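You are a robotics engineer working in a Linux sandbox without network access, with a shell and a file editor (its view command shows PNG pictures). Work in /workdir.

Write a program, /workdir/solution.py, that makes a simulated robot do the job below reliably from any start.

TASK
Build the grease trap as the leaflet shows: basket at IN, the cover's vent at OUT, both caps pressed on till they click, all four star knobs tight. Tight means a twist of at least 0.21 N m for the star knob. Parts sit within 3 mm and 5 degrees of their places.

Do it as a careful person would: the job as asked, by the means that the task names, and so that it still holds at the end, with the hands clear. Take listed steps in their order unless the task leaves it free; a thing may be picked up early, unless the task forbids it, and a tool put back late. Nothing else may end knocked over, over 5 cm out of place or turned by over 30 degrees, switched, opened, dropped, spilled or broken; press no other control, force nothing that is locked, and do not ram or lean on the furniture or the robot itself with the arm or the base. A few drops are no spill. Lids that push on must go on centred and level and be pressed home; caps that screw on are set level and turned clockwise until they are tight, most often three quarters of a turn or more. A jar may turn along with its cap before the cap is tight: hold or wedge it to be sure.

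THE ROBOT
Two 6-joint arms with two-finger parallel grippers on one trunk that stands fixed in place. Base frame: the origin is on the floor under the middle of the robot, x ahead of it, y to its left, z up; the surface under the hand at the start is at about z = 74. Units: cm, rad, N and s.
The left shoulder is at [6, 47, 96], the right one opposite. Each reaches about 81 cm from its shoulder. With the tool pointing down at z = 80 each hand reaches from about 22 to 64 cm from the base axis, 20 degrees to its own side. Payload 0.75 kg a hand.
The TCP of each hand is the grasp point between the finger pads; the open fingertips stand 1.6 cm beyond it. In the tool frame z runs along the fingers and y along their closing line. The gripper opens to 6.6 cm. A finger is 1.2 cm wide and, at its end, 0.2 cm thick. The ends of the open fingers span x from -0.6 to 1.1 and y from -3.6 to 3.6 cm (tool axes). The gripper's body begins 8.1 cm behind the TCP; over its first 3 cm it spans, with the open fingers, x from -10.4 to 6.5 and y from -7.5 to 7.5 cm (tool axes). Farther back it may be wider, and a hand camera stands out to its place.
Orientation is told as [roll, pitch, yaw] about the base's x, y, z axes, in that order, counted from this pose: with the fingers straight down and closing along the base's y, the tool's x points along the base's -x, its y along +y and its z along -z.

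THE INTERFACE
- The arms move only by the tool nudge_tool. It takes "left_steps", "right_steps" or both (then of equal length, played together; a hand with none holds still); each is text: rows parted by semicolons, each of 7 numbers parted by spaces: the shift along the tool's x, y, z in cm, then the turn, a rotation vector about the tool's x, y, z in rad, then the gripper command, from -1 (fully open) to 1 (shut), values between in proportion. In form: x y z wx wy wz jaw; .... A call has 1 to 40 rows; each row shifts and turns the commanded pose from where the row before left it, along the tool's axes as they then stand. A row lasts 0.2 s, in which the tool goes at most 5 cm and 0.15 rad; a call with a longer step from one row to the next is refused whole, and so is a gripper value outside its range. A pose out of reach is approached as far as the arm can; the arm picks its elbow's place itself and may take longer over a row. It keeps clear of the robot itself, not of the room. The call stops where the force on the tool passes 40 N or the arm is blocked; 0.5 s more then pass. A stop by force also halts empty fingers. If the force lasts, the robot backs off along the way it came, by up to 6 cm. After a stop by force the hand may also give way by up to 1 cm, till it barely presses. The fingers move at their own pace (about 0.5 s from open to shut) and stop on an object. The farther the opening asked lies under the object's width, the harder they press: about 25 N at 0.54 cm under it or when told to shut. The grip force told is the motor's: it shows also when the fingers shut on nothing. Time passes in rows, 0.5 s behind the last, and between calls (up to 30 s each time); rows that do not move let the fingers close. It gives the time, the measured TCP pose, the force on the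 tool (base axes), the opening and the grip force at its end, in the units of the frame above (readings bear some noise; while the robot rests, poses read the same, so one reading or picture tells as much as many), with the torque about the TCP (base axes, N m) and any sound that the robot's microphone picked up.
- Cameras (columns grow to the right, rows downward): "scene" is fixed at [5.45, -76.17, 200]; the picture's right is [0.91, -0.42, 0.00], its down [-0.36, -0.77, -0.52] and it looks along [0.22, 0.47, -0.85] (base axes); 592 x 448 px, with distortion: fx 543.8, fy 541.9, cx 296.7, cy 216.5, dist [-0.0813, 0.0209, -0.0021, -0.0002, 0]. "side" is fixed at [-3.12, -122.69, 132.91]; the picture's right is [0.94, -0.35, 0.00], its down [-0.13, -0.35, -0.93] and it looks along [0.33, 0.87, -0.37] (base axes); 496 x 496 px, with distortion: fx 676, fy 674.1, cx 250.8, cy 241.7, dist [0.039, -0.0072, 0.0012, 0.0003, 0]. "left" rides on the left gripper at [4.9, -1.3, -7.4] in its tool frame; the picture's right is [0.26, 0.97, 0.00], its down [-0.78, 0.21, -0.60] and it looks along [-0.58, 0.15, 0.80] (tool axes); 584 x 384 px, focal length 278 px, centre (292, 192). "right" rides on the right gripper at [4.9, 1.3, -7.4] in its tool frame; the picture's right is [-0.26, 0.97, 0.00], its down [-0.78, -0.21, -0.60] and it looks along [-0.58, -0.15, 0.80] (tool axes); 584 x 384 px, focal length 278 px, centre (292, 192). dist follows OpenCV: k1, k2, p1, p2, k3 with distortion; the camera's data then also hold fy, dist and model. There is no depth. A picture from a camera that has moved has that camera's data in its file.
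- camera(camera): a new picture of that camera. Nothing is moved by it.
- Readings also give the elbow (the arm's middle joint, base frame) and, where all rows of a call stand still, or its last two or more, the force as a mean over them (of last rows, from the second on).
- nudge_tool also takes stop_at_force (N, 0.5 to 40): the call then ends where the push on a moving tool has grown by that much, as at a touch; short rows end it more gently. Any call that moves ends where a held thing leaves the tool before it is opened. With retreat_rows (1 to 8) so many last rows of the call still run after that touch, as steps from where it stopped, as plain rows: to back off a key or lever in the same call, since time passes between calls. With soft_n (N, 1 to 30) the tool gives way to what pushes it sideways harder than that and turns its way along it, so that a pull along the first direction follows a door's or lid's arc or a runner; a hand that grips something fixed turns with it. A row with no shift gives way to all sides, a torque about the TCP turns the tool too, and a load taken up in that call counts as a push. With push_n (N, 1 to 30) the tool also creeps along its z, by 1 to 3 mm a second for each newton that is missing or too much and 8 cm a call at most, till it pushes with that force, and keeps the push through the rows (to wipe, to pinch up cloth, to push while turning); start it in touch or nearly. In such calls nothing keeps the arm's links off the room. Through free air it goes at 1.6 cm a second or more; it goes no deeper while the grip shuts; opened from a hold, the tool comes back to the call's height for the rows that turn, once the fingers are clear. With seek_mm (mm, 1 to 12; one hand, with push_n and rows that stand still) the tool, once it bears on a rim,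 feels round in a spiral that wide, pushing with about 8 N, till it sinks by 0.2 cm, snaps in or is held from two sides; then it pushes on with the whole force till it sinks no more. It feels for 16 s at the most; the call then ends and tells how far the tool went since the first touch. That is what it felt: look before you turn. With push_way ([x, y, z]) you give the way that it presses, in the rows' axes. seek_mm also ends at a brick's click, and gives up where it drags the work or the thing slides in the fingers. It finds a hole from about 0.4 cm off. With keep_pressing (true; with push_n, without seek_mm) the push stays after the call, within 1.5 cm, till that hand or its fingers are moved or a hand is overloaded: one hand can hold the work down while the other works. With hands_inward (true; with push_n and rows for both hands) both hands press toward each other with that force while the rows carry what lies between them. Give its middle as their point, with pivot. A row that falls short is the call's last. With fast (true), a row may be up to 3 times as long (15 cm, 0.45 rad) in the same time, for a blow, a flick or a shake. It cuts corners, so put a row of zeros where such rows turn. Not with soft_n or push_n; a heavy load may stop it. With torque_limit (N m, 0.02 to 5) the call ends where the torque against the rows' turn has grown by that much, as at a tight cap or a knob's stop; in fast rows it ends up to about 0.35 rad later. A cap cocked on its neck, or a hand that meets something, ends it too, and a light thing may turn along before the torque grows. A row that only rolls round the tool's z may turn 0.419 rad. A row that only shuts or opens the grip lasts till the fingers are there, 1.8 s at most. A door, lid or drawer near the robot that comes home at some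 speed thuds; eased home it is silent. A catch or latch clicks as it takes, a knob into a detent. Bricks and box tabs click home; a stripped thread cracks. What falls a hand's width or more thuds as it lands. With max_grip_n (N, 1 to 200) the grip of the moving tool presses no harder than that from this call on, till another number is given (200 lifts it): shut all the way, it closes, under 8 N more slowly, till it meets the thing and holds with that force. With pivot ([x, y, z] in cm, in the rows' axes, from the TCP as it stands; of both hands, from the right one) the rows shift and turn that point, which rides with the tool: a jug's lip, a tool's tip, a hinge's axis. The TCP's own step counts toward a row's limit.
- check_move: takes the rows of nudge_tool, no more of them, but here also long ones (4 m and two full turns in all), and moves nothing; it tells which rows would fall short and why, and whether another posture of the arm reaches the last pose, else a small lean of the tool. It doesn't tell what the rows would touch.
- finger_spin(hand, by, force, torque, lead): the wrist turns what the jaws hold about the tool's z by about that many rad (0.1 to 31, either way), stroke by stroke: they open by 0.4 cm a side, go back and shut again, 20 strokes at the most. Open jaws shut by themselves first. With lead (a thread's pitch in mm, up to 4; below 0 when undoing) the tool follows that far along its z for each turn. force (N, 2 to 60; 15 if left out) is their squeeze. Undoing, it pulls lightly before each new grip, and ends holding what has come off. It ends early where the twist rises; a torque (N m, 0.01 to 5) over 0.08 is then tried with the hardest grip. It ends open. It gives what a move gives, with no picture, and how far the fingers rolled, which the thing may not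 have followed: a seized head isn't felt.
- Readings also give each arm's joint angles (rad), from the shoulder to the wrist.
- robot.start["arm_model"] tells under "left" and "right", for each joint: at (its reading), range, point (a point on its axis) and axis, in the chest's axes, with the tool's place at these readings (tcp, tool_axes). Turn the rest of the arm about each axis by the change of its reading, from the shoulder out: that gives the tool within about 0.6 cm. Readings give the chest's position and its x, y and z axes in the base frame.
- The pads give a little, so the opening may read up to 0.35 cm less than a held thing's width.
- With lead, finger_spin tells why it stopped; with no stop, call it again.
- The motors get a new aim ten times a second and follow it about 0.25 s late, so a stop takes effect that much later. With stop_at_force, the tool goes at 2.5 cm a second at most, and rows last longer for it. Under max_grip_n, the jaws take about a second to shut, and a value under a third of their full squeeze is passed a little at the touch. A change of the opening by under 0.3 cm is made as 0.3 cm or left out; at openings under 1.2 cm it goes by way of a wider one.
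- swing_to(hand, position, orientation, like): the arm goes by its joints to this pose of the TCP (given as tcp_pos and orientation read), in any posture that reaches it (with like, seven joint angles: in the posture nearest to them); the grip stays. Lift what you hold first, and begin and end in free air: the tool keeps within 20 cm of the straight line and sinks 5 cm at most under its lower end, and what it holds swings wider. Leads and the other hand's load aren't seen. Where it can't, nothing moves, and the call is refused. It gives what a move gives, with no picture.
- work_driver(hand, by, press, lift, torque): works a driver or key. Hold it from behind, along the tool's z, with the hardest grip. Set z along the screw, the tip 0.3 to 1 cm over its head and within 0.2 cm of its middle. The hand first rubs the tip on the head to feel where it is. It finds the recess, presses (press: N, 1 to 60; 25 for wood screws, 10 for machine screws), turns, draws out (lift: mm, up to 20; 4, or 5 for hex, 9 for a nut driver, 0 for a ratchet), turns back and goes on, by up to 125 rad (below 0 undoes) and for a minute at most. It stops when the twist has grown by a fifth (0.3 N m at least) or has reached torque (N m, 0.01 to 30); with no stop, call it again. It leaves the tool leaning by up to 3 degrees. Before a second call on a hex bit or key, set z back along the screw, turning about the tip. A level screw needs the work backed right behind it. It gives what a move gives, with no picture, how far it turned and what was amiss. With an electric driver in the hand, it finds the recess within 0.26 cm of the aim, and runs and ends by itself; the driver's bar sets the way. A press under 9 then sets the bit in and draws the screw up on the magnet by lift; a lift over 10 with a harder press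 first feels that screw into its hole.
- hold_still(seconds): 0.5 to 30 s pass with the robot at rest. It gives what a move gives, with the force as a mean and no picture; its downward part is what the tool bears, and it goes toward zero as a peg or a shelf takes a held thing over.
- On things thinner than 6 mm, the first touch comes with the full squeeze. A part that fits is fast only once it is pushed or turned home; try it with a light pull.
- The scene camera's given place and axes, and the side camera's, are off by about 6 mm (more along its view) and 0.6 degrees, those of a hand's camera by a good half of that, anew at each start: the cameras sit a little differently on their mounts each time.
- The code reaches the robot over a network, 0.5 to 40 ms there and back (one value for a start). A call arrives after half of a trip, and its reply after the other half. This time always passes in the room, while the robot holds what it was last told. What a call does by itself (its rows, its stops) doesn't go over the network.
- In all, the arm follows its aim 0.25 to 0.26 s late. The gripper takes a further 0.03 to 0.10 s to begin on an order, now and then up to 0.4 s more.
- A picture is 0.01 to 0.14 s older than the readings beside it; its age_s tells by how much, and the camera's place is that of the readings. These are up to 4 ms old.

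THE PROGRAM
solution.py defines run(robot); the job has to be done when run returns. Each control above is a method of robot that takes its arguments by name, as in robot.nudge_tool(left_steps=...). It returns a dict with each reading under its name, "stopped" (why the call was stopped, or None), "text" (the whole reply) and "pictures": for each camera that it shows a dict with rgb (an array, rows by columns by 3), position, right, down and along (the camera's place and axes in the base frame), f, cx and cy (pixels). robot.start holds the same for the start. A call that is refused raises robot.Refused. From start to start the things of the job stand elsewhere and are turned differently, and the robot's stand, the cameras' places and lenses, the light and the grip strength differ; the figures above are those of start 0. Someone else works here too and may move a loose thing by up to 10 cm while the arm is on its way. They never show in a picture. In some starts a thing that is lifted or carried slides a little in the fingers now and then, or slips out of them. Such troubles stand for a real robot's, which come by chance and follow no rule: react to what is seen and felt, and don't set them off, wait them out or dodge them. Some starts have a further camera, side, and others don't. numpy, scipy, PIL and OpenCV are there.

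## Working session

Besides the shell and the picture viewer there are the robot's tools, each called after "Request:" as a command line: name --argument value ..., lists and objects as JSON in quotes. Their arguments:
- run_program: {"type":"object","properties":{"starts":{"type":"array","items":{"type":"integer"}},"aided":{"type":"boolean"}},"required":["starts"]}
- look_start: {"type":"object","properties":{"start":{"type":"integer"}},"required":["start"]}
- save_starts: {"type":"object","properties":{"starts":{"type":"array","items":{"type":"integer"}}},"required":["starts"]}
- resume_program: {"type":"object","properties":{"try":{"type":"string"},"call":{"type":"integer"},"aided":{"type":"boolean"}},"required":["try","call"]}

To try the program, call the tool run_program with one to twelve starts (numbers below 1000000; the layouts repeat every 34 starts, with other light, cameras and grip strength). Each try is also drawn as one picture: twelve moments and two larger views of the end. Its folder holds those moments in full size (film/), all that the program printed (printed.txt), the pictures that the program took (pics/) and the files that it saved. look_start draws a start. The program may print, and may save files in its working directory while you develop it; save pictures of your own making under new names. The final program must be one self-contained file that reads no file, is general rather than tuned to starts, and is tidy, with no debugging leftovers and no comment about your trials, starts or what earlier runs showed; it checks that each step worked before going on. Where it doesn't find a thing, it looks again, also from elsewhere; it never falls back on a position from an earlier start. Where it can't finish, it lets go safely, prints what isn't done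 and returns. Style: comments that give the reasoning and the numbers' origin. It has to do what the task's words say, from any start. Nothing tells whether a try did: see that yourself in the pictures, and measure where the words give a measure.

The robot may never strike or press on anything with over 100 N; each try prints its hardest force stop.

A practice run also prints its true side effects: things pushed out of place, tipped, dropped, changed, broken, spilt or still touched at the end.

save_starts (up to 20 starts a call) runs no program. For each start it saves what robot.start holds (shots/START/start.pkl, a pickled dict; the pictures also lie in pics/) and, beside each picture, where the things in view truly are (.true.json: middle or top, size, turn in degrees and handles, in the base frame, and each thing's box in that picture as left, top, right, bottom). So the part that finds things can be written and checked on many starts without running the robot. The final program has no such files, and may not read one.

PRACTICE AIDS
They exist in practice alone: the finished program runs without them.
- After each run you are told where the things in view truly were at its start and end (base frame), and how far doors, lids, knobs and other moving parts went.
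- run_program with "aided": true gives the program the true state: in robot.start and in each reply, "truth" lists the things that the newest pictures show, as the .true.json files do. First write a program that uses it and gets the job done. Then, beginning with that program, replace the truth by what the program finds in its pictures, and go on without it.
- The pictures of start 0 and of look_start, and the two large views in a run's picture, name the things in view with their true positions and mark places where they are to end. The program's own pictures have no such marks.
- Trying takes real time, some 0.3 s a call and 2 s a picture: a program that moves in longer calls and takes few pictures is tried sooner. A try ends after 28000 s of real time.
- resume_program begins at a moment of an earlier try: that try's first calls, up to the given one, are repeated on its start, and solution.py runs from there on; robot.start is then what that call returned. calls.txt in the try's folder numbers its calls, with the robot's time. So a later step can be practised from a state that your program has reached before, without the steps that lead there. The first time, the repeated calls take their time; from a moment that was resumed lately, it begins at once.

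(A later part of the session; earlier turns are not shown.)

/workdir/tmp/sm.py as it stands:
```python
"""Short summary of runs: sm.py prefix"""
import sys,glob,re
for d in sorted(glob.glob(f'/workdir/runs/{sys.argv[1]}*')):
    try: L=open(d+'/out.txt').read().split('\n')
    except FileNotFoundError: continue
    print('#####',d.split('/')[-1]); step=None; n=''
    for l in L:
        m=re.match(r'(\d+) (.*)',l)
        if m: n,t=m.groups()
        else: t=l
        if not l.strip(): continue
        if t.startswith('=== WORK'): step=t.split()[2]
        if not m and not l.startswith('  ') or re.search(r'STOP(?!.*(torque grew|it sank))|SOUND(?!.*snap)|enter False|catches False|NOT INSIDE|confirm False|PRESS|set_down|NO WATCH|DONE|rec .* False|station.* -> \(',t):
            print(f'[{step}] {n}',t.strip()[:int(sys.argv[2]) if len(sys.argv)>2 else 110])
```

```bash
cd /workdir; export OMP_NUM_THREADS=1; python tmp/sm.py 046 120 | head -150
```

```text
##### 046_start172
[0] 53 station (51.0,-6.3,-139) -> (40.5,-6.5,100)
[7] 332 rodding cap: the rodding cap is no longer where it was
[7] 344 rec rodding cap False (37.15 20.84 74.62 y-0.0 t0.0) E[-5.75  6.34 -0.13] Y176 T0
[8] 379 station (40.6,-6.2,99) -> (39.0,-3.5,-90)
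[9] 468 station (38.9,-3.9,-90) -> (43.5,-5.0,-60)
[9] 524 station (43.7,-5.1,-66) -> (43.5,-5.0,0)
[11] 763 station (43.8,-5.3,0) -> (45.0,-5.0,140)
[12] 927 station (45.2,-5.0,137) -> (45.0,-5.0,110)
[13] 1105 DONE 2361.1
##### 046_start176
[0] 54 station (54.7,-6.9,105) -> (43.5,-8.0,90)
[8] 345 station (43.5,-7.9,89) -> (48.0,-0.5,0)
[8] 380 cover: the left arm does not reach that far
[8] 388 cover: as it is held, the cover does not reach its place
[8] 391 set_down (63.16 28.41 75.23 y88.9 t0.4)
[9] 444 set_down (37.27 -0.31 87.81 y0.0 t0.0)
[10] 600 catches False (0.32 -0.28 2.02 y23.3 t0.9) [ 0.  -0.2 -5.4] drift [ 0.03 -0.17]
[10] 611 catches False (-0.18 0.15 1.65 y23.7 t0.6) [-0.8  0.2 -2.1] drift [ 0.03 -0.16]
[10] 622 catches False (0.13 -0.07 2.13 y22.7 t0.5) [-0.4 -0.6 -4.7] drift [-0.   -0.15]
[11] 775 station (47.3,0.4,-2) -> (49.5,-3.5,160)
[12] 942 station (49.4,-3.8,159) -> (45.0,-6.5,100)
[12] 993 catches False (-0.02 -0.46 1.62 y17.3 t0.7) [ 3.5 -5.3 -2.7] drift [0. 0.]
[12] 1008 catches False (-0.07 -0.38 1.46 y18.4 t0.9) [ 0.7  1.5 -3.4] drift [ 0.05 -0.05]
[12] 1031 catches False (0.19 -0.31 1.62 y22.5 t2.2) [ 7.1 -9.  -0.5] drift [ 0.09 -0.11]
[12] 1042 catches False (-0.09 -0.37 1.32 y19.1 t1.4) [ 0.8 -1.2 -2.8] drift [ 0.15 -0.12]
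[12] 1073 catches False (-0.18 -0.17 1.71 y18.5 t1.3) [ 0.1  0.1 -3.9] drift [ 0.13 -0.1 ]
[13] 1221 DONE 2569.1
##### 046_start177
[0] 56 station (52.7,-6.6,119) -> (43.5,-9.5,90)
[6] 284 station (43.4,-9.9,90) -> (43.5,-3.5,-90)
[6] 355 NOT INSIDE
[6] 366 NOT INSIDE
[6] 377 NOT INSIDE
[6] 394 confirm False 0.10 n385 (12.69 -0.03 6.35 y-1.4 t0.2) E[ 0.04  1.54 -0.27] Y-94 T8 | tank (43.53 -3.50 74.30 y-91.8 t0.3
[6] 400 confirm False 0.10 n550 (12.90 0.21 6.26 y-0.1 t0.3) E[ 0.06  1.57 -0.28] Y-94 T8 | tank (43.58 -3.46 74.30 y-92.0 t0.3)
[6] 408 confirm False 0.15 n583 (12.48 -0.15 6.24 y-0.6 t0.7) E[-0.17  0.27  0.04] Y-94 T8 | tank (43.58 -3.46 74.29 y-92.0 t0.3
[9] 541 catches False (-0.32 0.11 1.87 y23.4 t0.6) [ 1.1 -0.3 -3.2] drift [0. 0.]
[9] 561 station (44.0,-3.9,-91) -> (49.5,-3.5,-20)
[11] 791 station (49.4,-3.4,-19) -> (51.0,-3.5,150)
[12] 947 station (50.8,-3.6,151) -> (43.5,-3.5,90)
[13] 1116 DONE 2391.2
##### 046_start178
[0] 53 station (55.5,-7.6,-72) -> (48.0,-8.0,-70)
[2] 157 enter False height 12.42 (-0.14 0.67 12.42 y-0.1 t2.1) [2.  1.7 9.4]
[6] 280 station (48.2,-8.1,-70) -> (43.5,-5.0,-90)
[7] 340 station (43.4,-4.9,-90) -> (43.5,-8.0,90)
[8] 433 station (44.2,-8.2,87) -> (46.5,-5.0,-80)
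[9] 560 station (46.8,-4.8,-82) -> (49.5,-3.5,-10)
[10] 698 catches False (0.00 -0.22 2.18 y20.6 t1.1) [-0.9  0.8 -3.3] drift [0.13 0.05]
[10] 733 catches False (0.23 -0.20 1.69 y21.9 t1.0) [ 0.   0.8 -3.9] drift [ 0.24 -0.07]
[10] 754 STOP nudge_tool stopped in row 5 (left hand): the held thing left the tool; the commanded pose is now the measured one
[10] 754 SOUND heard: thud thud
[10] 755 star knob: the star knob is not seen in the fingers
[10] 769 confirm False 0.09 n164 (-10.00 8.92 12.22 y29.6 t0.2) E[-3.6  -6.94 11.69] Y151 T37 | tank (49.55 -2.89 74.50 y-11.5 t0
[10] 773 rec star knob False (40.90 6.96 86.79 y11.6 t0.4) E[-3.6  -6.94 11.69] Y151 T37
[11] 890 rec star knob False (49.09 27.35 75.14 y42.6 t1.1) E[ 8.51 -2.26  0.34] Y-164 T0
[11] 896 station (49.6,-3.2,-11) -> (49.5,-3.5,-170)
[12] 1065 station (49.2,-3.5,-169) -> (46.5,-5.0,100)
[13] 1242 DONE 2652.9
##### 046_start179
[0] 57 station (41.0,-3.6,169) -> (40.5,-3.5,-40)
[6] 291 set_down (44.00 -42.20 76.38 y-167.7 t58.0)
[7] 339 station (40.4,-3.7,-42) -> (39.0,4.0,-10)
[10] 585 station (38.0,3.8,-11) -> (36.0,-3.5,100)
[11] 793 catches False (0.93 -0.62 3.04 y23.2 t4.6) [ 5.6 -6.5 -1.3] drift [ 0.15 -0.13]
[11] 825 star knob: the knob does not go on its stud
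[11] 827 STOP nudge_tool stopped in row 27 (left hand): the held thing left the tool; the commanded pose is now the measured one
[11] 827 star knob: the star knob did not come up
[11] 842 confirm False 0.24 n212 (10.04 -8.81 12.99 y-34.8 t1.9) E[-0.45 -0.6  -1.23] Y-56 T0 | tank (36.82 -3.12 74.48 y98.1 t0.
[13] 1108 DONE 2461.8
##### 046_start180
[0] 56 station (48.7,7.5,86) -> (36.0,-0.5,0)
[7] 337 station (35.9,-0.6,-1) -> (34.5,16.0,0)
[8] 405 STOP nudge_tool stopped in row 6 (left hand): the held thing left the tool; the commanded pose is now the measured one
[8] 405 cover: the left arm was stopped: stopped in row 6 (left hand): the held thing left the tool; the commanded pose is now t
[13] 926 DONE 2101.7
##### 046_start182
[0] 55 station (54.9,-8.1,-92) -> (40.5,-9.5,-80)
[7] 311 station (40.6,-9.9,-81) -> (45.0,-3.5,-180)
[8] 370 station (45.0,-3.7,180) -> (40.5,-9.5,-80)
[8] 434 enter False height 1.21 (1.22 0.49 1.21 y-0.2 t2.1) [ 7.2 -7.9  6.4]
[9] 487 station (40.2,-9.2,-78) -> (45.0,-6.5,0)
[10] 636 station (45.0,-6.7,0) -> (46.5,-8.0,150)
[12] 862 station (47.0,-8.4,147) -> (40.5,-9.5,100)
[13] 1033 DONE 2353.7
##### 046_start183
[0] 54 station (48.2,-7.4,-6) -> (39.0,-5.0,-40)
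[7] 305 station (38.9,-5.0,-40) -> (33.0,-3.5,-90)
[11] 630 rec star knob False (35.74 30.72 74.87 y7.4 t4.2) E[-6.91  1.29  0.07] Y-171 T0
[11] 636 station (32.7,-3.5,-90) -> (39.0,-6.5,120)
[13] 982 DONE 2183.7
##### 046_start184
[0] 66 station (46.6,-2.3,-103) -> (40.5,-5.0,100)
[4] 271 enter False height 12.12 (0.18 -0.72 12.12 y179.6 t1.9) [ 1.  -0.1  9.3]
[4] 277 enter False height 12.07 (0.12 -0.84 12.08 y179.6 t1.8) [ 1.3 -1.3  7.1]
[4] 286 enter False height 11.91 (0.15 -1.06 11.91 y179.9 t1.7) [3.4 4.1 9.1]
[7] 376 station (41.0,-5.2,99) -> (43.5,5.5,0)
[9] 466 station (43.0,5.6,0) -> (45.0,-2.0,-50)
[11] 756 station (45.1,-1.8,-49) -> (48.0,-2.0,140)
[11] 847 catches False (-0.08 0.62 1.79 y23.2 t1.1) [ 1.5 -1.9 -3.3] drift [ 0.23 -0.02]
[12] 951 station (47.8,-2.2,145) -> (48.0,-2.0,120)
[12] 979 star knob: the left arm has not got where it was sent
[13] 1157 STOP nudge_tool stopped in row 2 (left hand): the force on the tool passed its limit at 42 N (the readings are from afte
[13] 1163 confirm False 0.15 n118 (9.33 0.20 13.53 y150.0 t0.1) E[ 0.61 -0.77 -1.29] Y175 T47 | tank (47.73 -2.65 74.17 y127.8 t0.
[13] 1169 confirm False 0.14 n106 (9.54 -0.13 13.91 y150.0 t0.1) E[ 0.65 -0.75 -1.37] Y175 T47 | tank (47.69 -2.64 74.06 y128.0 t0
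[13] 1173 rec vent cap False (41.35 3.63 86.83 y-83.4 t1.5) E[ 0.65 -0.75 -1.37] Y175 T47
[13] 1213 DONE 2557.1
##### 046_start185
[0] 59 station (48.8,-3.8,164) -> (45.0,-0.5,-30)
[4] 255 enter False height 12.44 (0.13 0.32 12.44 y-0.1 t1.9) [ 0.5  0.1 10.5]
[4] 264 enter False height 12.18 (0.61 0.36 12.18 y-0.3 t1.3) [ 0.8 -1.3 13.4]
[6] 329 set_down (51.91 -38.90 77.44 y139.1 t90.0)
[7] 371 station (45.4,0.1,-30) -> (42.0,4.0,0)
[9] 454 station (41.8,3.6,-1) -> (45.0,-2.0,-50)
[10] 628 station (45.0,-1.8,-48) -> (43.5,-2.0,120)
[13] 989 station (43.3,-1.4,115) -> (45.0,-3.5,130)
[13] 1043 DONE 2287.4
##### 046_start186
[0] 56 station (45.2,5.2,-86) -> (40.5,4.0,-20)
[2] 172 enter False height 12.40 (0.15 0.56 12.40 y-0.4 t1.8) [1.2 0.2 9.3]
[10] 596 catches False (0.65 -0.18 1.93 y23.2 t1.6) [-0.1 -2.3 -3.3] drift [ 0.08 -0.06]
[10] 608 station (39.9,4.3,-20) -> (39.0,4.0,90)
[13] 1019 DONE 2161.8
##### 046_start187
[0] 57 station (49.7,-6.5,-49) -> (40.5,-5.0,-30)
[6] 274 station (40.1,-5.0,-30) -> (34.5,-3.5,-90)
[7] 332 rodding cap: the rodding cap is no longer where it was
[10] 566 station (34.4,-3.2,-91) -> (39.0,-6.5,120)
[11] 728 catches False (-0.13 -0.10 1.95 y22.3 t1.5) [-1.5 -0.3 -4.3] drift [0. 0.]
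[13] 966 DONE 2133.8
```

```bash
cd /workdir; cat tmp/t51.py; cat tmp/sm.py; ls runs | tail -20; wc -l dev/m*_*.py
```

```text
import re,glob,sys
for d in sorted(glob.glob('/workdir/runs/'+sys.argv[1]+'*')):
    print('##',d[-8:]); cur=None; fr=[]
    for l in open(d+'/out.txt'):
        if 'SCREW' in l: print(l.strip()); fr=[]
        if re.search(r' wrench$',l.strip()): cur=[]
        m=re.search(r'twist (\S+) (\S+)',l)
        if m: (cur if cur is not None else fr).append(m[1][1:]+'/'+m[2])
        m=re.search(r'knob \(.*\[\(\[.*\], (\S+)\)\]',l)
        if m: yaw=m[1]
        if 'wrenched' in l:
            if fr: print('  fr',' '.join(fr)); fr=[]
            print('  ',l.split()[-1],yaw,' '.join(cur)); cur=None
"""Short summary of runs: sm.py prefix"""
import sys,glob,re
for d in sorted(glob.glob(f'/workdir/runs/{sys.argv[1]}*')):
    try: L=open(d+'/out.txt').read().split('\n')
    except FileNotFoundError: continue
    print('#####',d.split('/')[-1]); step=None; n=''
    for l in L:
        m=re.match(r'(\d+) (.*)',l)
        if m: n,t=m.groups()
        else: t=l
        if not l.strip(): continue
        if t.startswith('=== WORK'): step=t.split()[2]
        if not m and not l.startswith('  ') or re.search(r'STOP(?!.*(torque grew|it sank))|SOUND(?!.*snap)|enter False|catches False|NOT INSIDE|confirm False|PRESS|set_down|NO WATCH|DONE|rec .* False|station.* -> \(',t):
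            print(f'[{step}] {n}',t.strip()[:int(sys.argv[2]) if len(sys.argv)>2 else 110])
045_start173
045_start174
045_start175
045_start178
045_start180
045_start181
045_start182
045_start185
046_start172
046_start176
046_start177
046_start178
046_start179
046_start180
046_start182
046_start183
046_start184
046_start185
046_start186
046_start187
    99 dev/m1_geom.py
   123 dev/m2_shape.py
   118 dev/m3_parts.py
   210 dev/m4_vision.py
   301 dev/m5_arm.py
    98 dev/m6_calib.py
   192 dev/m7_find.py
   338 dev/m8_world.py
   239 dev/m9_plan.py
   154 dev/ma_station.py
   122 dev/mb_handle.py
   344 dev/mc_insert.py
   138 dev/md_knob.py
   121 dev/me_main.py
  2597 total
```

```bash
cd /workdir; cat dev/head.txt dev/m1_geom.py dev/m2_shape.py dev/m3_parts.py
```

```text
"""Build the grease trap as its leaflet shows.

The arms first calibrate themselves on the tank and find the kit by laying measured shapes on their cameras'
pictures. For each step of the leaflet the tank is drawn to where the arms reach it, one hand brings the part
while the other one's camera watches, and the result is checked by sight, sound or twist before going on.
"""
import re
from copy import copy
from itertools import chain as concat, product
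from types import SimpleNamespace

import cv2
import numpy as np
from scipy.linalg import block_diag
from scipy.ndimage import binary_fill_holes
from scipy.spatial import ConvexHull
from scipy.spatial.transform import Rotation


class Setback(Exception):
    """A step went wrong in a way that another try may mend."""


# ======================================================================================
# Rigid motions. A pose is a 4 x 4 matrix; lengths are in cm.
# ======================================================================================
X, Y, Z = np.eye(3)
DEG = np.pi / 180


def rot(vector):
    return cv2.Rodrigues(np.asarray(vector, float))[0]


def rotvec(R):
    return Rotation.from_matrix(R[:3, :3]).as_rotvec()


def frame(R=np.eye(3), p=(0, 0, 0)):
    T = np.eye(4)
    T[:3, :3], T[:3, 3] = R, p
    return T


def shift(*p):
    return frame(p=np.ravel(p))


def turn(vector, about=(0, 0, 0)):
    R = rot(vector)
    return frame(R, about - R @ about)


def inv(T):
    return frame(T[:3, :3].T, -T[:3, :3].T @ T[:3, 3])


def apply(T, points):
    return np.asarray(points) @ T[:3, :3].T + T[:3, 3]


def unit(v):
    return v / (np.linalg.norm(v, axis=-1, keepdims=True) + 1e-12)


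def norm(v):
    return float(np.linalg.norm(v))


def wrap(angle, period=2 * np.pi):
    return (angle + period / 2) % period - period / 2


def flat(x, y, z, yaw):
    """The pose of a thing that stands level."""
    return frame(rot(Z * yaw), (x, y, z))


def yaw_of(T):
    return np.arctan2(T[1, 0], T[0, 0])


def tilt_of(T):
    return np.arccos(np.clip(T[2, 2], -1, 1))


def moved(T, step):
    """T shifted by step[:3] and turned by step[3:] about its own origin, in the outer axes."""
    return frame(rot(step[3:]) @ T[:3, :3], T[:3, 3] + step[:3])


def step_to(A, B):
    """The step with moved(A, step) == B."""
    return np.r_[B[:3, 3] - A[:3, 3], rotvec(B[:3, :3] @ A[:3, :3].T)]


def spread(xy, z, tilt, yaw):
    """Covariance of a pose from its standard deviations in cm and degrees."""
    return np.diag(np.array([xy, xy, z, tilt * DEG, tilt * DEG, yaw * DEG]) ** 2)


def in_axes(cov, R):
    """A pose covariance told along the columns of R, in the outer axes."""
    B = np.kron(np.eye(2), R[:3, :3])
    return B @ cov @ B.T
from m1_geom import *
# ======================================================================================
# Shapes: unions of convex solids, with the edges that a camera can see on them.
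# ======================================================================================


class Solid:
    """The convex body between two outlines whose corners answer each other."""

    def __init__(self, a, b, drawn=True):
        a, b = self.ends = np.array(a, float), np.array(b, float)
        self.corners = np.vstack([a, b])
        planes = ConvexHull(self.corners).equations
        self.planes = planes[np.unique(planes.round(5) + 0.0, axis=0, return_index=True)[1]]
        self.lines = [*zip(a, b), *zip(a, np.roll(a, -1, 0)), *zip(b, np.roll(b, -1, 0))] if drawn else []
        self.rings, self.barrel = [], None

    def at(self, T):
        """A copy at another pose, which has to leave the axes of its rings as they are."""
        solid = Solid(*apply(T, self.ends))
        solid.lines = [apply(T, line) for line in self.lines]
        solid.rings = [(apply(T, middle), *rest) for middle, *rest in self.rings]
        solid.barrel = self.barrel and (*apply(T, self.barrel[:2]), self.barrel[2])
        return solid


def prism(outline, axis, lo, hi, drawn=True):
    """An outline drawn out along x, y or z (0, 1, 2) and told in the other axes: (y, z), (z, x) or (x, y)."""
    order = np.argsort([(axis + 1) % 3, (axis + 2) % 3, axis])
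    return Solid(*(np.c_[outline, np.full(len(outline), h)][:, order] for h in (lo, hi)), drawn)


def box(x0, x1, y0, y1, z0, z1, drawn=True):
    return prism([(x0, y0), (x1, y0), (x1, y1), (x0, y1)], 2, z0, z1, drawn)


def pipe(middle, axis, lo, hi, radius, bore=None):
    """A round solid. It shows its end circles and, as the view has it, two lines of outline."""
    angles = np.arange(12) * np.pi / 6
    solid = prism(middle + radius * np.c_[np.cos(angles), np.sin(angles)], axis, lo, hi, drawn=False)
    ends = [end.mean(0) for end in solid.ends]
    solid.rings = [(end, axis, r) for end in ends for r in (radius, bore) if r]
    solid.barrel = (*ends, radius)
    return solid


class Shape:
    """Solids, and flat marks on them (lines and rings), sampled every `pitch` cm along their edges."""

    def __init__(self, solids, pitch, lines=(), rings=()):
        self.solids, self.pitch, self.lines, self.rings = solids, pitch, lines, rings
        self.planes = np.vstack([s.planes for s in solids]).astype(np.float32)
        self.first = np.cumsum([0] + [len(s.planes) for s in solids[:-1]])
        self.corners = np.vstack([s.corners for s in solids])
        self.middle = (self.corners.min(0) + self.corners.max(0)) / 2
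        self.half = np.ptp(self.corners, axis=0) / 2
        self.radius = np.linalg.norm(self.corners - self.middle, axis=1).max()
        self.barrels = [s.barrel for s in solids if s.barrel]
        edges = [line for s in solids for line in s.lines]
        lines = edges + list(lines)
        counts = [max(1, round(norm(np.subtract(b, a)) / pitch)) for a, b in lines]
        points, tangents = [], []
        for (a, b), n in zip(lines, counts):
            along = np.subtract(b, a)
            points.append(a + np.outer((np.arange(n) + 0.5) / n, along))
            tangents.append(np.tile(unit(along), (n, 1)))
        for middle, axis, radius in [ring for s in solids for ring in s.rings] + list(rings):
            u, v = np.eye(3)[[(axis + 1) % 3, (axis + 2) % 3]]
            angles = np.linspace(0, 2 * np.pi, 32 if radius > 0.6 else 10, endpoint=False)[:, None]
            points.append(middle + radius * (np.cos(angles) * u + np.sin(angles) * v))
            tangents.append(np.cos(angles) * v - np.sin(angles) * u)
        points, tangents = np.vstack(points), np.vstack(tangents)
        creases = self.find_creases(points, tangents, sum(counts[:len(edges)]))
        self.points, self.tangents = points[creases], tangents[creases]

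    def find_creases(self, points, tangents, count):
        """Where solids join flush or overlap, their edges are none of the whole shape."""
        u = unit(np.cross(tangents, [0.31, 0.57, 0.76]))
        v = np.cross(tangents, u)
        inside = sum((self.depth(points + 0.02 * (np.cos(a) * u + np.sin(a) * v)) > 0).astype(int)
                     for a in np.arange(24) * np.pi / 12 + 0.05)
        keep = (inside != 12) & (inside < 23)
        keep[count:] = inside[count:] < 23
        return keep

    def heights(self, points):
        return points.astype(np.float32) @ self.planes[:, :3].T + self.planes[:, 3]

    def depth(self, points):
        """How deep points lie in the shape; outside, minus (at most) their distance from it."""
        return -np.concatenate([np.maximum.reduceat(self.heights(part), self.first, axis=1).min(1)
                                for part in np.array_split(points, len(points) // 2000 + 1)])

    def entry(self, eye, points, grow=0.0):
        """For the rays from eye (0) through points (1): where each first meets the shape, else inf."""
        start = self.heights(eye[None]) - np.float32(grow)
        slope = (points - eye).astype(np.float32) @ self.planes[:, :3].T
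        slope[slope == 0] = 1e-9
        at = -start / slope
        enter = np.maximum.reduceat(np.where(slope < 0, at, 0), self.first, axis=1)
        leave = np.minimum.reduceat(np.where(slope > 0, at, np.inf), self.first, axis=1)
        return np.where(enter < leave, enter, np.inf).min(1)

    def edges(self, eye):
        """All edge samples and their tangents for a camera at eye, hidden ones included."""
        points, tangents = [self.points], [self.tangents]
        for a, b, radius in self.barrels:
            along = unit(b - a)
            out = eye - a - along * ((eye - a) @ along)
            cos = min(radius / (norm(out) + 1e-9), 1.0)
            n = max(2, round(norm(b - a) / self.pitch + 0.01))
            for sign in (-1, 1):
                side = radius * (cos * unit(out) + sign * np.sqrt(1 - cos * cos) * np.cross(along, unit(out)))
                points.append(a + side + np.outer((np.arange(n) + 0.5) / n, b - a))
                tangents.append(np.tile(along, (n, 1)))
        return np.vstack(points), np.vstack(tangents)


def joined(parts, pitch):
    """One shape out of several, each given as (shape, pose)."""
    return Shape([solid.at(T) for shape, T in parts for solid in shape.solids], pitch,
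                 [apply(T, line) for shape, T in parts for line in shape.lines],
                 [(apply(T, middle), *rest) for shape, T in parts for middle, *rest in shape.rings])
from m2_shape import *
# ======================================================================================
# The kit. All sizes were measured by fitting these shapes to close pictures of the parts.
# Each frame has z up when the part is built in, and x along the flow, from IN to OUT.
# ======================================================================================
BOTH = (-1, 1)
TABLE = 74.0
STAND = TABLE + 0.2                             # the height of the tank's frame
RIM = 12.8                                      # top of the tank's walls and flanges
FLOOR = 0.3                                     # the walls are as thick
RIBS = 2.9                                      # from one plate's slot to the next
SLOTS = -4.0 + RIBS * np.arange(4)
CRADLE = -8.5
NOTCH = 12.85                                   # middle of the end walls
STUDS = [(x, y) for x in (-10.0, 10.0) for y in (-8.9, 8.9)]
STUD_TOP = 14.2
FITTINGS = ("inlet pipe", "outlet tee")
RISER = -3.25                                   # the tee's upright pipe, from its plate
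VENT = 9.6
LID = 0.5                                       # thickness of the cover


def tank_shape():
    solids, lines = [box(-13, 13, -8, 8, 0, FLOOR), box(7.43, 11.8, -0.3, 0.3, FLOOR, 1.45)], []
    solids += [pipe(stud, 2, RIM, STUD_TOP, 0.29) for stud in STUDS]
    for s in BOTH:
        solids += [box(-13, 13, s * 7.7, s * 8, FLOOR, RIM), box(-13, 13, s * 8, s * 9.88, RIM - 0.4, RIM),
                   box(s * 12.7, s * 13, -7.7, 7.7, FLOOR, 7)]
        lines.append(((-13, s * 8, RIM), (13, s * 8, RIM)))        # the seam between wall and flange
        for u in BOTH:
            solids.append(prism([(u * 1.85, 7), (u * 7.7, 7), (u * 7.7, RIM), (u * 2.1, RIM), (u * 1.85, 12.4)],
                                0, s * 12.7, s * 13))
            for x in SLOTS:                                        # ribs, flared at the top
                a, b = x + u * 0.3, x + u * 0.55
                solids += [prism(outline, 1, s * 7.1, s * 7.7) for outline in (
                    [(FLOOR, a), (11.9, a), (11.9, b), (FLOOR, b)],
                    [(11.9, a), (12.66, a + u * 0.22), (12.66, a + u * 0.32), (11.9, b)])]
        lean = s * np.array([0, 0.62, 0.74, 0.3])                  # the cradle's walls form a funnel
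        heights = (FLOOR, 1.95, 1.95, FLOOR)
        solids += [prism(list(zip(heights, CRADLE + s * 3.02 + lean)), 1, -4.03, 4.03),
                   prism(list(zip(s * 5.63 + lean, heights)), 0, CRADLE - 2.5, CRADLE + 2.5)]
    return Shape(solids, 0.8, lines)


def basket_shape():
    solids = [box(-2.9, 2.9, -5.5, 5.5, 0, 0.25), box(-0.6, 0.6, -5.5, 5.5, 10.7, 11.8)]
    for s in BOTH:
        solids += [box(s * 2.65, s * 2.9, -5.5, 5.5, 0.25, 6), box(-2.65, 2.65, s * 5.25, s * 5.5, 0.25, 6),
                   box(-0.6, 0.6, s * 5.2, s * 5.5, 6, 10.7)]
    return Shape(solids, 0.4)


def plate_shape(low, high):
    """A baffle that is open between these heights."""
    solids = [box(-0.2, 0.2, s * 5.55, s * 7.55, low, high) for s in BOTH]
    solids += [box(-0.2, 0.2, -7.55, 7.55, a, b) for a, b in ((0, low), (high, 12.2)) if b > a]
    return Shape(solids, 0.4)


def fitting_shape(*inner):
    """A plate with a groove for the tank's wall and a stub outside (+x), and what it has inside."""
    cheeks = [prism([(0, s * 0.55), (6.4, s * 0.55), (6.4, s * 0.21), (0.5, s * 0.21), (0, s * 0.47)], 1, -2.6, 2.6)
              for s in BOTH]
    return Shape([box(-0.21, 0.21, -1.8, 1.8, 0.6, 6.4), *cheeks, pipe((0, 2.6), 0, 0.55, 2.6, 1.6, 1.38), *inner],
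                 0.25)


def cover_shape():
    solids = [box(-13, 13, -9.9, 9.9, 0, LID), box(-4.45, 4.45, -0.68, 0.68, 3.0, 4.05),
              *(box(s * 3.05, s * 4.15, -0.6, 0.6, LID, 3.0) for s in BOTH),
              pipe((VENT, 0), 2, LID, 0.85, 1.5), pipe((VENT, 0), 2, 0.85, 1.85, 1.02, 0.72)]
    label = [(-6.05, -6.53, LID), (6.05, -6.53, LID), (6.05, -3.5, LID), (-6.05, -3.5, LID)]
    return Shape(solids, 0.5, list(zip(label, np.roll(label, 1, 0))),
                 [(np.array([*stud, LID]), 2, 0.35) for stud in STUDS])


def closed_tank_shape():
    hull = Shape([box(-13, 13, -8, 8, 0, RIM), box(-13, 13, -9.88, 9.88, RIM - 0.4, RIM),
                  *(pipe(stud, 2, RIM, STUD_TOP, 0.29) for stud in STUDS)], 0.5)
    return joined([(cover_shape(), shift(RIM * Z)), (hull, np.eye(4))], 0.5)


def knob_shape():
    lobes = np.array([(1.56, 0.05), (1.43, 0.25), (0.95, 0.55), (-0.95, 0.55), (-1.43, 0.25), (-1.56, 0.05)])
    lobes = np.vstack([lobes, -lobes])
    solids = [prism(lobes @ rot(Z * k * np.pi / 3)[:2, :2], 2, 0.52, 1.6) for k in range(3)]
    for solid in solids:                        # the lobes are rounded: only their upper and lower edges show
        del solid.lines[:len(lobes)]
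    return Shape(solids + [pipe((0, 0), 2, 0, 0.52, 0.7)], 0.15, rings=[(1.6 * Z, 2, 0.31)])


def rack_shape():
    """The board with the four plate slots and the two notched stands for the pipes."""
    solids = [box(-13, 13, -16, 16, 0, 0.8)]
    solids += [box(x + s * 0.4, x + s * 0.8, -0.5, 15.5, 0.8, 2.8) for x in RACK_SLOTS for s in BOTH]
    for x, notch, top in ((-8.0, 2.6, 6.3), (7.25, 6.4, 10.25)):
        solids.append(box(x - 0.15, x + 0.15, -12.4, -5.6, 0.8, notch))
        solids += [box(x - 0.15, x + 0.15, -9 + s * 1.85, -9 + s * 3.4, notch, top) for s in BOTH]
    return Shape(solids, 0.5)


RACK_SLOTS = (-10.55, -6.95, -3.35, 0.25)
SHAPES = {
    "tank": tank_shape(),
    "basket": basket_shape(),
    "weir plate": plate_shape(7.15, 10.2),
    "scum plate": plate_shape(0, 3.5),
    "inlet pipe": fitting_shape(pipe((0, 2.6), 0, -2.6, -0.55, 1.6, 1.38)),
    "outlet tee": fitting_shape(pipe((0, 2.6), 0, -1.8, -0.55, 1.6), pipe((RISER, 0), 2, -4.8, 4.6, 1.6, 1.38)),
    "rodding cap": Shape([pipe((0, 0), 2, 0.7, 2.3, 1.83), pipe((0, 0), 2, 0, 0.7, 1.3)], 0.2),
    "cover": cover_shape(),
    "closed tank": closed_tank_shape(),
    "stud": Shape([pipe((0, 0), 2, 0, 0.76, 0.29)], 0.1, rings=[(0.9 * Z, 2, 0.19)]),     # as it stands out of the cover
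    "star knob": knob_shape(),
    "vent cap": Shape([pipe((0, 0), 2, 0, 1.6, 1.42)], 0.2, rings=[(0 * Z, 2, 1.05)]),
    "rack": rack_shape(),
    "board": Shape([box(-14, 14, -16, 16, 0, 0.8)], 0.8),
}
```

```bash
cd /workdir; cat dev/m5_arm.py dev/m6_calib.py
```

```text
from m4_vision import *
from m3_parts import *
# ======================================================================================
# The arms. Lengths and ranges are those of robot.start["arm_model"], the hand's from its pictures.
# ======================================================================================
DOWN = np.diag([-1.0, 1.0, -1.0])               # the tool's axes at orientation [0, 0, 0]
UPPER_ARM, FOREARM, HAND, KINK = 30.58, 30.0, 20.0, 0.1958
# The joints: waist, shoulder, elbow, forearm roll, wrist pitch, hand roll. The limits keep clear of the stops,
# of the stretched elbow and of the straight wrist, where small moves of the tool need large ones of the joints.
LOWEST = np.array([-2.0, -1.6, KINK + 0.40, -2.3, 0.22, -2.92])
HIGHEST = np.array([2.4, 1.14, 2.85, 2.3, 2.08, 2.92])
# Friction holds each joint this far (rad) behind its aim, as seen in slow moves to and fro.
PLAY = np.array([5.0, 11.8, 6.8, 2.3, 2.0, 4.5]) / 1000
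STIFFNESS = np.array([100, 240, 200, 30, 110, 20])      # N m per rad, as seen in pressing on a board
OPEN = 6.6


def chain(side, q):
    """The tool's pose, and a point on and the way of each joint's axis; side is 1 for right, -1 for left."""
    waist = rot(Z * side * q[0])
    shoulder = np.array([6, -47 * side, 96.0])
    elbow = shoulder + waist @ [UPPER_ARM * np.sin(q[1] + KINK), 0, UPPER_ARM * np.cos(q[1] + KINK)]
    forearm = waist @ rot(Y * (q[1] + q[2])) @ rot(Z * side * q[3])
    wrist = elbow + FOREARM * forearm[:, 2]
    hand = forearm @ rot(Y * q[4]) @ rot(Z * side * q[5])
    axes = [side * Z, waist[:, 1], waist[:, 1], side * forearm[:, 2], forearm[:, 1], side * hand[:, 2]]
    return (frame(hand, wrist + HAND * hand[:, 2]), np.array([shoulder, shoulder, elbow, wrist, wrist, wrist]),
            np.array(axes))


def angles(side, T):
    """Joint angles, elbow up, for tool poses (..., 4, 4); beyond reach the elbow comes out straight."""
    wrist = T[..., :3, 3] - HAND * T[..., :3, 2] - [6, -47 * side, 96]
    length = np.linalg.norm(wrist, axis=-1)
    waist = np.arctan2(wrist[..., 1], wrist[..., 0])
    lean = np.arctan2(np.hypot(wrist[..., 0], wrist[..., 1]), wrist[..., 2])
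    upper, fore = (np.arccos(np.clip((a * a + length ** 2 - b * b) / (2 * a * length), -1, 1))
                   for a, b in ((UPPER_ARM, FOREARM), (FOREARM, UPPER_ARM)))
    c, s = np.cos(waist)[..., None], np.sin(waist)[..., None]
    out, across, up = c * T[..., 0, :3] + s * T[..., 1, :3], c * T[..., 1, :3] - s * T[..., 0, :3], T[..., 2, :3]
    c, s = np.cos(lean + fore)[..., None], np.sin(lean + fore)[..., None]
    under, along = c * out - s * up, s * out + c * up
    return np.stack([side * waist, lean - upper - KINK, upper + fore + KINK,
                     side * np.arctan2(across[..., 2], under[..., 2]), np.arccos(np.clip(along[..., 2], -1, 1)),
                     side * np.arctan2(along[..., 1], -along[..., 0])], -1)


def finger_outline(side, opening, z, x0, x1, inner, outer):
    return [(x, side * (opening / 2 + y), z) for x, y in ((x1, inner), (x1, outer), (x0, outer), (x0, inner))]


# Cross sections of a finger: z, x from and to, and its inner and outer face counted from the pad.
FINGER = ((1.59, -0.03, 0.98, 0, 0.11), (-3.0, -1.7, 1.85, 0.457, 2.24), (-4.3, -2.3, 2.4, 0.55, 2.95),
          (-6.6, -2.65, 2.65, 0.7, 2.95))


def finger_solids(opening):
    return [Solid(finger_outline(s, opening, *a), finger_outline(s, opening, *b), drawn=False)
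            for s in BOTH for a, b in zip(FINGER, FINGER[1:])]


def finger_tips(opening):
    """The tapered ends of the fingers, by which a hand's camera finds its own place on the hand."""
    solids = finger_solids(opening)[::3]
    return Shape(solids, 0.15, [line for s in solids for line in (*zip(*s.ends), s.ends[0][[0, 3]])])


def finger_balls():
    """The shut fingers as balls (x, y, z, radius), as wide at their ends as the pads are."""
    balls, z = [], 1.5
    sections = np.array(FINGER)[::-1].T
    while z > -7.5:
        x0, x1, inner, outer = (np.interp(z, sections[0], column) for column in sections[1:])
        x0, x1, r = min(x0, -0.6), max(x1, 1.1), max(outer - inner, 0.2) / 2
        balls += [(x, s * (inner + r), z, r) for s in BOTH
                  for x in np.linspace(x0 + r, x1 - r, int((x1 - x0) / max(2 * r, 0.45)) + 1)]
        z -= max(1.5 * r, 0.35)
    return np.array(balls)


FINGER_BALLS = finger_balls()
# Behind the fingers: their rail, the camera, the bracket opposite it, and the wrist.
BODY_BALLS = np.array([(x, y, -10.0, 2.1) for x in (-1.3, 1.3) for y in np.linspace(-5.6, 5.6, 5)]
                      + [(4.7, y, z, 2.1) for y in (-1.5, 1.5) for z in (-8.4, -11.0)]
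                      + [(x, y, -11.0, 2.9) for x in (-7.7, -4.5) for y in (-2.2, 2.2)] + [(-8, 0, -14, 3.3)]
                      + [(0, 0, z, 4.0) for z in (-13.5, -17.0, -20.5)])


def hand_balls(opening):
    return np.vstack([FINGER_BALLS + np.outer(np.sign(FINGER_BALLS[:, 1]), [0, opening / 2, 0, 0]), BODY_BALLS])


def placed(balls, poses):
    """Balls at each of these poses: (..., balls, 4)."""
    points = balls[:, :3] @ np.swapaxes(poses[..., :3, :3], -1, -2) + poses[..., None, :3, 3]
    return np.concatenate([points, np.broadcast_to(balls[:, 3:], points.shape[:-1] + (1,))], -1)


# Ways of looking: straight down and from up to 60 degrees aside, each in 16 rolls.
GAZES = np.array([frame(rot(lean * DEG * rot(Z * way) @ X) @ DOWN @ rot(Z * roll))
                  for lean, ways in ((0, 1), (15, 6), (30, 12), (45, 16), (60, 16))
                  for way in np.arange(ways) * 2 * np.pi / ways for roll in np.arange(16) * np.pi / 8])


class Arm:
    """One arm. The motors' readings are off by a few degrees, but by the same few all through a run:
    with `offsets` added they give the true joint angles `q` and the true pose `tool`."""

    def __init__(self, robot, name):
        self.robot, self.name, self.side = robot, name, 1 if name == "right" else -1
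        self.shoulder = np.array([6, -47 * self.side, 96.0])
        self.offsets, self.calibrated = np.zeros(6), False
        self.lag = np.zeros(6)                  # how far each joint's aim is ahead of the joint
        self.jaw = OPEN                         # the opening asked for
        self.held = self.hold = None            # the thing in the fingers, and its pose in the tool's frame
        self.width = 0.0                        # the opening at which the fingers met it
        self.clicked = False                    # whether a catch was heard since this was last reset
        self.note(robot.start)
        self.target = self.q
        self.told_mount = inv(self.read) @ View(robot.start["pictures"][name]).pose
        self.mount, self.cast = self.told_mount, np.zeros(3)

    def note(self, reply):
        self.reply = reply
        self.listen(reply)
        orientation = Rotation.from_euler("xyz", reply[self.name + "_orientation"]).as_matrix()
        self.read = frame(orientation @ DOWN, reply[self.name + "_tcp_pos"])
        self.opening = reply[self.name + "_opening"]
        self.force, self.torque = (np.array(reply[self.name + key]) for key in ("_ft_force", "_torque"))

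    def listen(self, reply):
        heard = " ".join(line for line in reply["text"].splitlines() if line.startswith("heard"))
        for sound in re.findall("snap|click|pop", heard):           # a cap pops as it comes off again
            self.clicked = sound != "pop"

    @property
    def q(self):
        return angles(self.side, self.read) + self.offsets

    @property
    def tool(self):
        return chain(self.side, self.q)[0]

    def joints(self, T):
        return angles(self.side, T)

    def margin(self, T):
        """How far (rad) the joints are from their limits at these poses; below 0 they are out of reach."""
        q = self.joints(T) - self.offsets
        return np.minimum(q - LOWEST, HIGHEST - q).min(-1)

    def viewpoints(self, spot, distance):
        """Tool poses in reach that show the spot between the fingertips, 11 degrees above the picture's middle."""
        poses = shift(spot) @ GAZES @ shift(-distance * Z) @ turn(-0.2 * X) @ inv(self.mount)
        return poses[self.margin(poses) > 0.1]

    def balls(self, path):
        """The arm and what it holds, as balls, at each of these postures."""
        hand = hand_balls(self.opening if self.held else max(self.opening, self.jaw))
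        if self.held:
            hand = np.vstack([hand, placed(self.held.kind.balls, self.hold)])
        tools, points, _ = zip(*(chain(self.side, q) for q in path))
        shares = np.linspace(0, 1, 5, endpoint=False)[:, None]
        links = [np.vstack([a + shares * (b - a) for a, b in (p[1:3], p[2:4])])[2:] for p in points]
        return np.concatenate([placed(hand, np.array(tools)), np.pad(links, ((0, 0), (0, 0), (0, 1)),
                                                                     constant_values=4.0)], 1)

    def picture(self):
        reply = self.robot.camera(camera=self.name)
        self.listen(reply)
        view = View(reply["pictures"][self.name])
        self.read = view.pose @ inv(self.told_mount)
        view.arm, view.read, view.opening, view.cast = self, self.read, self.opening, self.cast
        self.pose_view(view)
        return view

    def pose_view(self, view):
        """Give a picture of this arm its true camera pose, and blank out the fingers."""
        view.tool = chain(self.side, angles(self.side, view.read) + self.offsets)[0]
        view.pose = view.tool @ self.mount
        view.free[:] = True
        view.blank([apply(view.tool, solid.corners) for solid in finger_solids(view.opening)], 3)

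    def send(self, rows, **options):
        """Rows of shift and turn, at most 40 to a call, till one is stopped."""
        jaw = 1 - 2 * self.jaw / OPEN
        lines = [" ".join(f"{v:.5f}" for v in (*row, jaw)) for row in rows]
        for k in range(0, len(lines), 40):
            try:
                self.note(self.robot.nudge_tool(**{self.name + "_steps": ";".join(lines[k:k + 40])}, **options))
            except self.robot.Refused as refusal:
                raise Setback(f"a move was refused: {refusal}") from None
            if self.reply["stopped"]:
                self.take_stock()
                return False
        return True

    def wind_up(self, force, torque=(0, 0, 0)):
        """How far each joint's aim has to lead for the tool to exert this."""
        tool, points, axes = chain(self.side, self.q)
        return (np.cross(axes, tool[:3, 3] - points) @ force / 100 + axes @ torque) / STIFFNESS

    def take_stock(self):
        """Once the robot has shifted its aim by itself, only the motors' torques tell where that lies."""
        lead = self.wind_up(-self.force, -self.torque)
        self.lag = np.clip(lead, -PLAY, PLAY)
        self.target = self.q + (lead - self.lag) * [1, 1, 1, 0, 1, 0]       # the rolls' torques are mostly noise

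    def follow(self, path, pace=3.0, bound=False, **options):
        """Go through joint angles at `pace` cm a row. Each joint's aim leads by the play on the side it moves
        to; so the tool arrives within about a millimetre instead of a centimetre. A hand that is `bound` by
        what it touches goes on from its last target, else its push would add up. False if it was stopped."""
        start = self.target if bound else self.q
        path = np.array([start, *path])
        lags, last = [self.lag], start
        for q in path[1:]:
            moves = np.abs(q - last) > 0.0008           # half a step of the encoders
            lags.append(np.where(moves, np.sign(q - last) * PLAY, lags[-1]))
            last = np.where(moves, q, last)
        aims = path - self.offsets + lags
        # Time the rows by the larger of the tool's way and turn; the last ones slow down, so nothing overshoots.
        poses = [chain(self.side, q)[0] for q in aims]
        gaps = [max(norm(b[:3, 3] - a[:3, 3]) / pace, norm(rotvec(inv(a) @ b)) / (0.045 * pace), 1e-6)
                for a, b in zip(poses, poses[1:])]
        times = np.r_[0, np.cumsum(gaps)]
        ends = [t for t in (0.45, times[-1] - 0.6, times[-1] - 0.15) if 0 < t < times[-1] > 1.2] + [times[-1]]
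        if times[-1] > 1.2:
            ends = [*np.linspace(ends[0], ends[1], int(ends[1] - ends[0]) + 2), *ends[2:]]
        rows, pose = [], poses[0]
        for t in ends:
            aim = chain(self.side, [np.interp(t, times, column) for column in aims.T])[0]
            step = inv(pose) @ aim
            parts = int(max(norm(step[:3, 3]) / 4.9, norm(rotvec(step)) / 0.148)) + 1
            spin = rotvec(step) / parts
            rows += [np.r_[rot(-k * spin) @ step[:3, 3] / parts, spin] for k in range(parts)]
            pose = aim
        done = self.send(rows + [np.zeros(6)], **options)
        # A joint that has not stirred has taken up only as much play as its aim has moved.
        stuck = (np.abs(self.q - start) < 0.002) & (np.abs(path - start).max(0) < 0.02)
        if done:
            self.lag = np.clip(lags[-1] + stuck * (path[-1] - self.q), -PLAY, PLAY)
            self.target = path[-1] + lags[-1] - self.lag
        return done

    def move(self, *poses, bound=False, **options):
        """Straight lines through these poses."""
        poses = lines_through(chain(self.side, self.target)[0] if bound else self.tool, *poses)
        if self.margin(poses[-1]) < -0.15:
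            raise Setback(f"the {self.name} arm does not reach that far")
        return self.follow(self.joints(poses), bound=bound, **options)

    def move_toward(self, T, **options):
        """Go straight toward a pose, as far as the arm reaches."""
        poses = lines_through(self.tool, T, every=0.3)
        reached = poses[self.margin(poses) > -0.1]
        return not len(reached) or self.move(reached[-1], **options)

    def settle(self, T, within=0.08, point=(0, 0, 0)):
        """Correct the pose till this point of the tool is within so many cm of its place."""
        for _ in range(4):
            if norm(apply(self.tool, point) - apply(T, point)) < within and norm(rotvec(inv(T) @ self.tool)) < 0.01:
                break
            self.follow([self.joints(T)], pace=1.0)

    def push(self, force, **options):
        """Press straight down with this force."""
        lower = chain(self.side, self.joints(shift(-0.5 * Z) @ self.tool) - self.offsets)[0]
        self.send([np.zeros(6)] * 10, push_n=force, push_way=unit((inv(self.read) @ lower)[:3, 3]).tolist(), **options)
        self.take_stock()

    def press_till_click(self):
        """Bear down ever harder, up to the 30 N that a push fit may need, and take the load off again. Each joint's
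        aim leads by what its own share of the force winds it up; a straight way down would push sideways too."""
        start = self.tool
        for force in np.arange(6, 37, 5):
            if self.clicked:
                break
            q = self.joints(shift((self.tool - start)[2, 3] * Z) @ start)
            self.follow([q + self.wind_up(-force * Z)], pace=1.0, bound=True)
        self.ease()

    def ease(self):
        """Aim at where the hand is, so that it no longer presses on anything."""
        self.follow([self.q], pace=1.0, bound=True)

    def still_holds(self):
        return self.opening > max(0.6 * self.width, self.width - 0.8)

    def grip(self, opening):
        self.jaw = opening
        self.send([np.zeros(6)] * 2)


def lines_through(*poses, every=1.5):
    """Poses along straight lines through these, the first left out."""
    out = []
    for A, B in zip(poses, poses[1:]):
        step = step_to(A, B)
        n = int(max(norm(step[:3]) / every, norm(step[3:]) / (0.07 * every))) + 1
        out += [moved(A, step * (k + 1) / n) for k in range(n)]
    return np.array(out)
from m5_arm import *
# ======================================================================================
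# Calibration: what the motors' readings are off by, from how things at rest look out of several postures.
# ======================================================================================


def loosened(info, floor):
    """Information that is nowhere surer than the covariance `floor` allows."""
    return info @ np.linalg.inv(np.eye(6) + floor @ info)


def find_fingers(view, opening):
    """A hand's camera sees its own fingers, and so where it truly sits. That is 0.35 cm off its told place,
    and twice that along its view; from so near, such steps are too large for a single search."""
    tips, cov, along = finger_tips(opening), spread(0.35, 0.35, 0.35, 0.35), view.pose[:3, 2]
    fits = [fit(tips, view.pose @ shift(step) @ inv(view.pose), cov, [view], keep=1)
            for step in product((-0.3, 0.3), (-0.3, 0.3), np.arange(-1.8, 1.9, 0.6))]
    best = max(filter(None, fits), key=lambda found: found.share)
    return refine(tips, best.pose, np.eye(4), cov + block_diag(0.3 * np.outer(along, along), np.zeros((3, 3))), [view], ())


def colour_cast(view, opening):
    """The fingers serve as a grey card; in white light they have 3 % more red and 7 % less blue than green."""
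    fingers = cv2.erode(view.silhouette([solid.corners for solid in finger_solids(opening)]), np.ones((31, 31), np.uint8))
    logs = np.log(cv2.GaussianBlur(view.rgb, (0, 0), 2)[fingers > 0] + 10)
    return np.median(logs - logs[:, 1:2], 0) - [0.03, 0, -0.07]


class Calibration:
    """Least squares over both arms' joint offsets and camera mounts and the poses of some landmarks."""

    def __init__(self, arms):
        self.arms, self.marks, self.sightings = arms, [], []
        self.mounts = []
        for arm in arms:
            view, opening = View(arm.robot.start["pictures"][arm.name], arm.told_mount), arm.robot.start[arm.name + "_opening"]
            found = find_fingers(view, opening)
            arm.mount, arm.cast, arm.calibrated = inv(found.pose) @ arm.told_mount, colour_cast(view, opening), False
            self.mounts.append((arm.mount, np.linalg.inv(found.cov + spread(0.03, 0.03, 0.1, 0.1))))
        self.solve()

    def add_mark(self, shape, pose, cov):
        self.marks.append(SimpleNamespace(shape=shape, pose=pose, first=pose, sure=np.linalg.inv(cov)))
        self.solve()
        return self.marks[-1]

    def slopes(self, view, mark):
        """The camera's pose, and how each unknown moves the landmark as this camera places it."""
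        arm, at = view.arm, mark.pose[:3, 3]
        tool, points, axes = chain(arm.side, angles(arm.side, view.read) + arm.offsets)
        camera, R = tool @ arm.mount, tool[:3, :3]
        J = np.zeros((6, 24 + 6 * len(self.marks)))
        k, m = 12 * self.arms.index(arm), 24 + 6 * [other is mark for other in self.marks].index(True)
        J[:, k:k + 6] = np.c_[np.cross(axes, at - points), axes].T
        J[:3, k + 6:k + 9] = R
        J[:, k + 9:k + 12] = np.c_[np.cross(R.T, at - camera[:3, 3]), R.T].T
        J[:, m:m + 6] = -np.eye(6)
        return camera, J

    def solve(self):
        for _ in range(4):
            priors = []
            for arm, (mount, sure) in zip(self.arms, self.mounts):
                priors += [(np.diag(1 / (np.array([2, 2, 2, 3, 3, 3]) * DEG) ** 2), -arm.offsets),
                           (sure, step_to(arm.mount, mount))]
            priors += [(mark.sure, step_to(mark.pose, mark.first)) for mark in self.marks]
            A, b = block_diag(*(sure for sure, _ in priors)), np.concatenate([sure @ off for sure, off in priors])
            for seen in self.sightings:
                camera, J = self.slopes(seen, seen.mark)
                off, sure = step_to(camera @ seen.pose, seen.mark.pose), in_axes(seen.sure, camera)
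                sure = sure / (1 + seen.doubt / 20)         # a wrong fit soon counts for little
                seen.doubt = off @ in_axes(seen.sure, camera) @ off
                A, b = A + J.T @ sure @ J, b + J.T @ sure @ off
            self.cov = np.linalg.inv(A)
            steps = iter((self.cov @ b).reshape(-1, 6))
            for arm in self.arms:
                arm.offsets, arm.mount = arm.offsets + next(steps), moved(arm.mount, next(steps))
            for mark in self.marks:
                mark.pose = moved(mark.pose, next(steps))

    def is_sound(self):
        """Right fits are off by about 6 of their variances, one for each unknown of a pose."""
        return sum(seen.doubt > 30 for seen in self.sightings) < 3

    def look_for(self, mark, view, others=()):
        """Fit a landmark within what is still unknown."""
        view.arm.pose_view(view)
        J = self.slopes(view, mark)[1]
        cov = J @ self.cov @ J.T + spread(0.15, 0.15, 0.3, 0.3)
        return fit(mark.shape, mark.pose, cov, [view], others, starts=200 if cov[0, 0] + cov[1, 1] > 2 else 48)

    def add(self, mark, view, found):
        back = inv(view.pose)
        # The arm's model itself is good to about half a millimetre and a tenth of a degree.
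        sure = in_axes(loosened(found.info, spread(0.05, 0.05, 0.1, 0.1)), back)
        self.sightings.append(SimpleNamespace(mark=mark, arm=view.arm, read=view.read, pose=back @ found.pose,
                                              sure=sure, doubt=0.0))
        self.solve()
```

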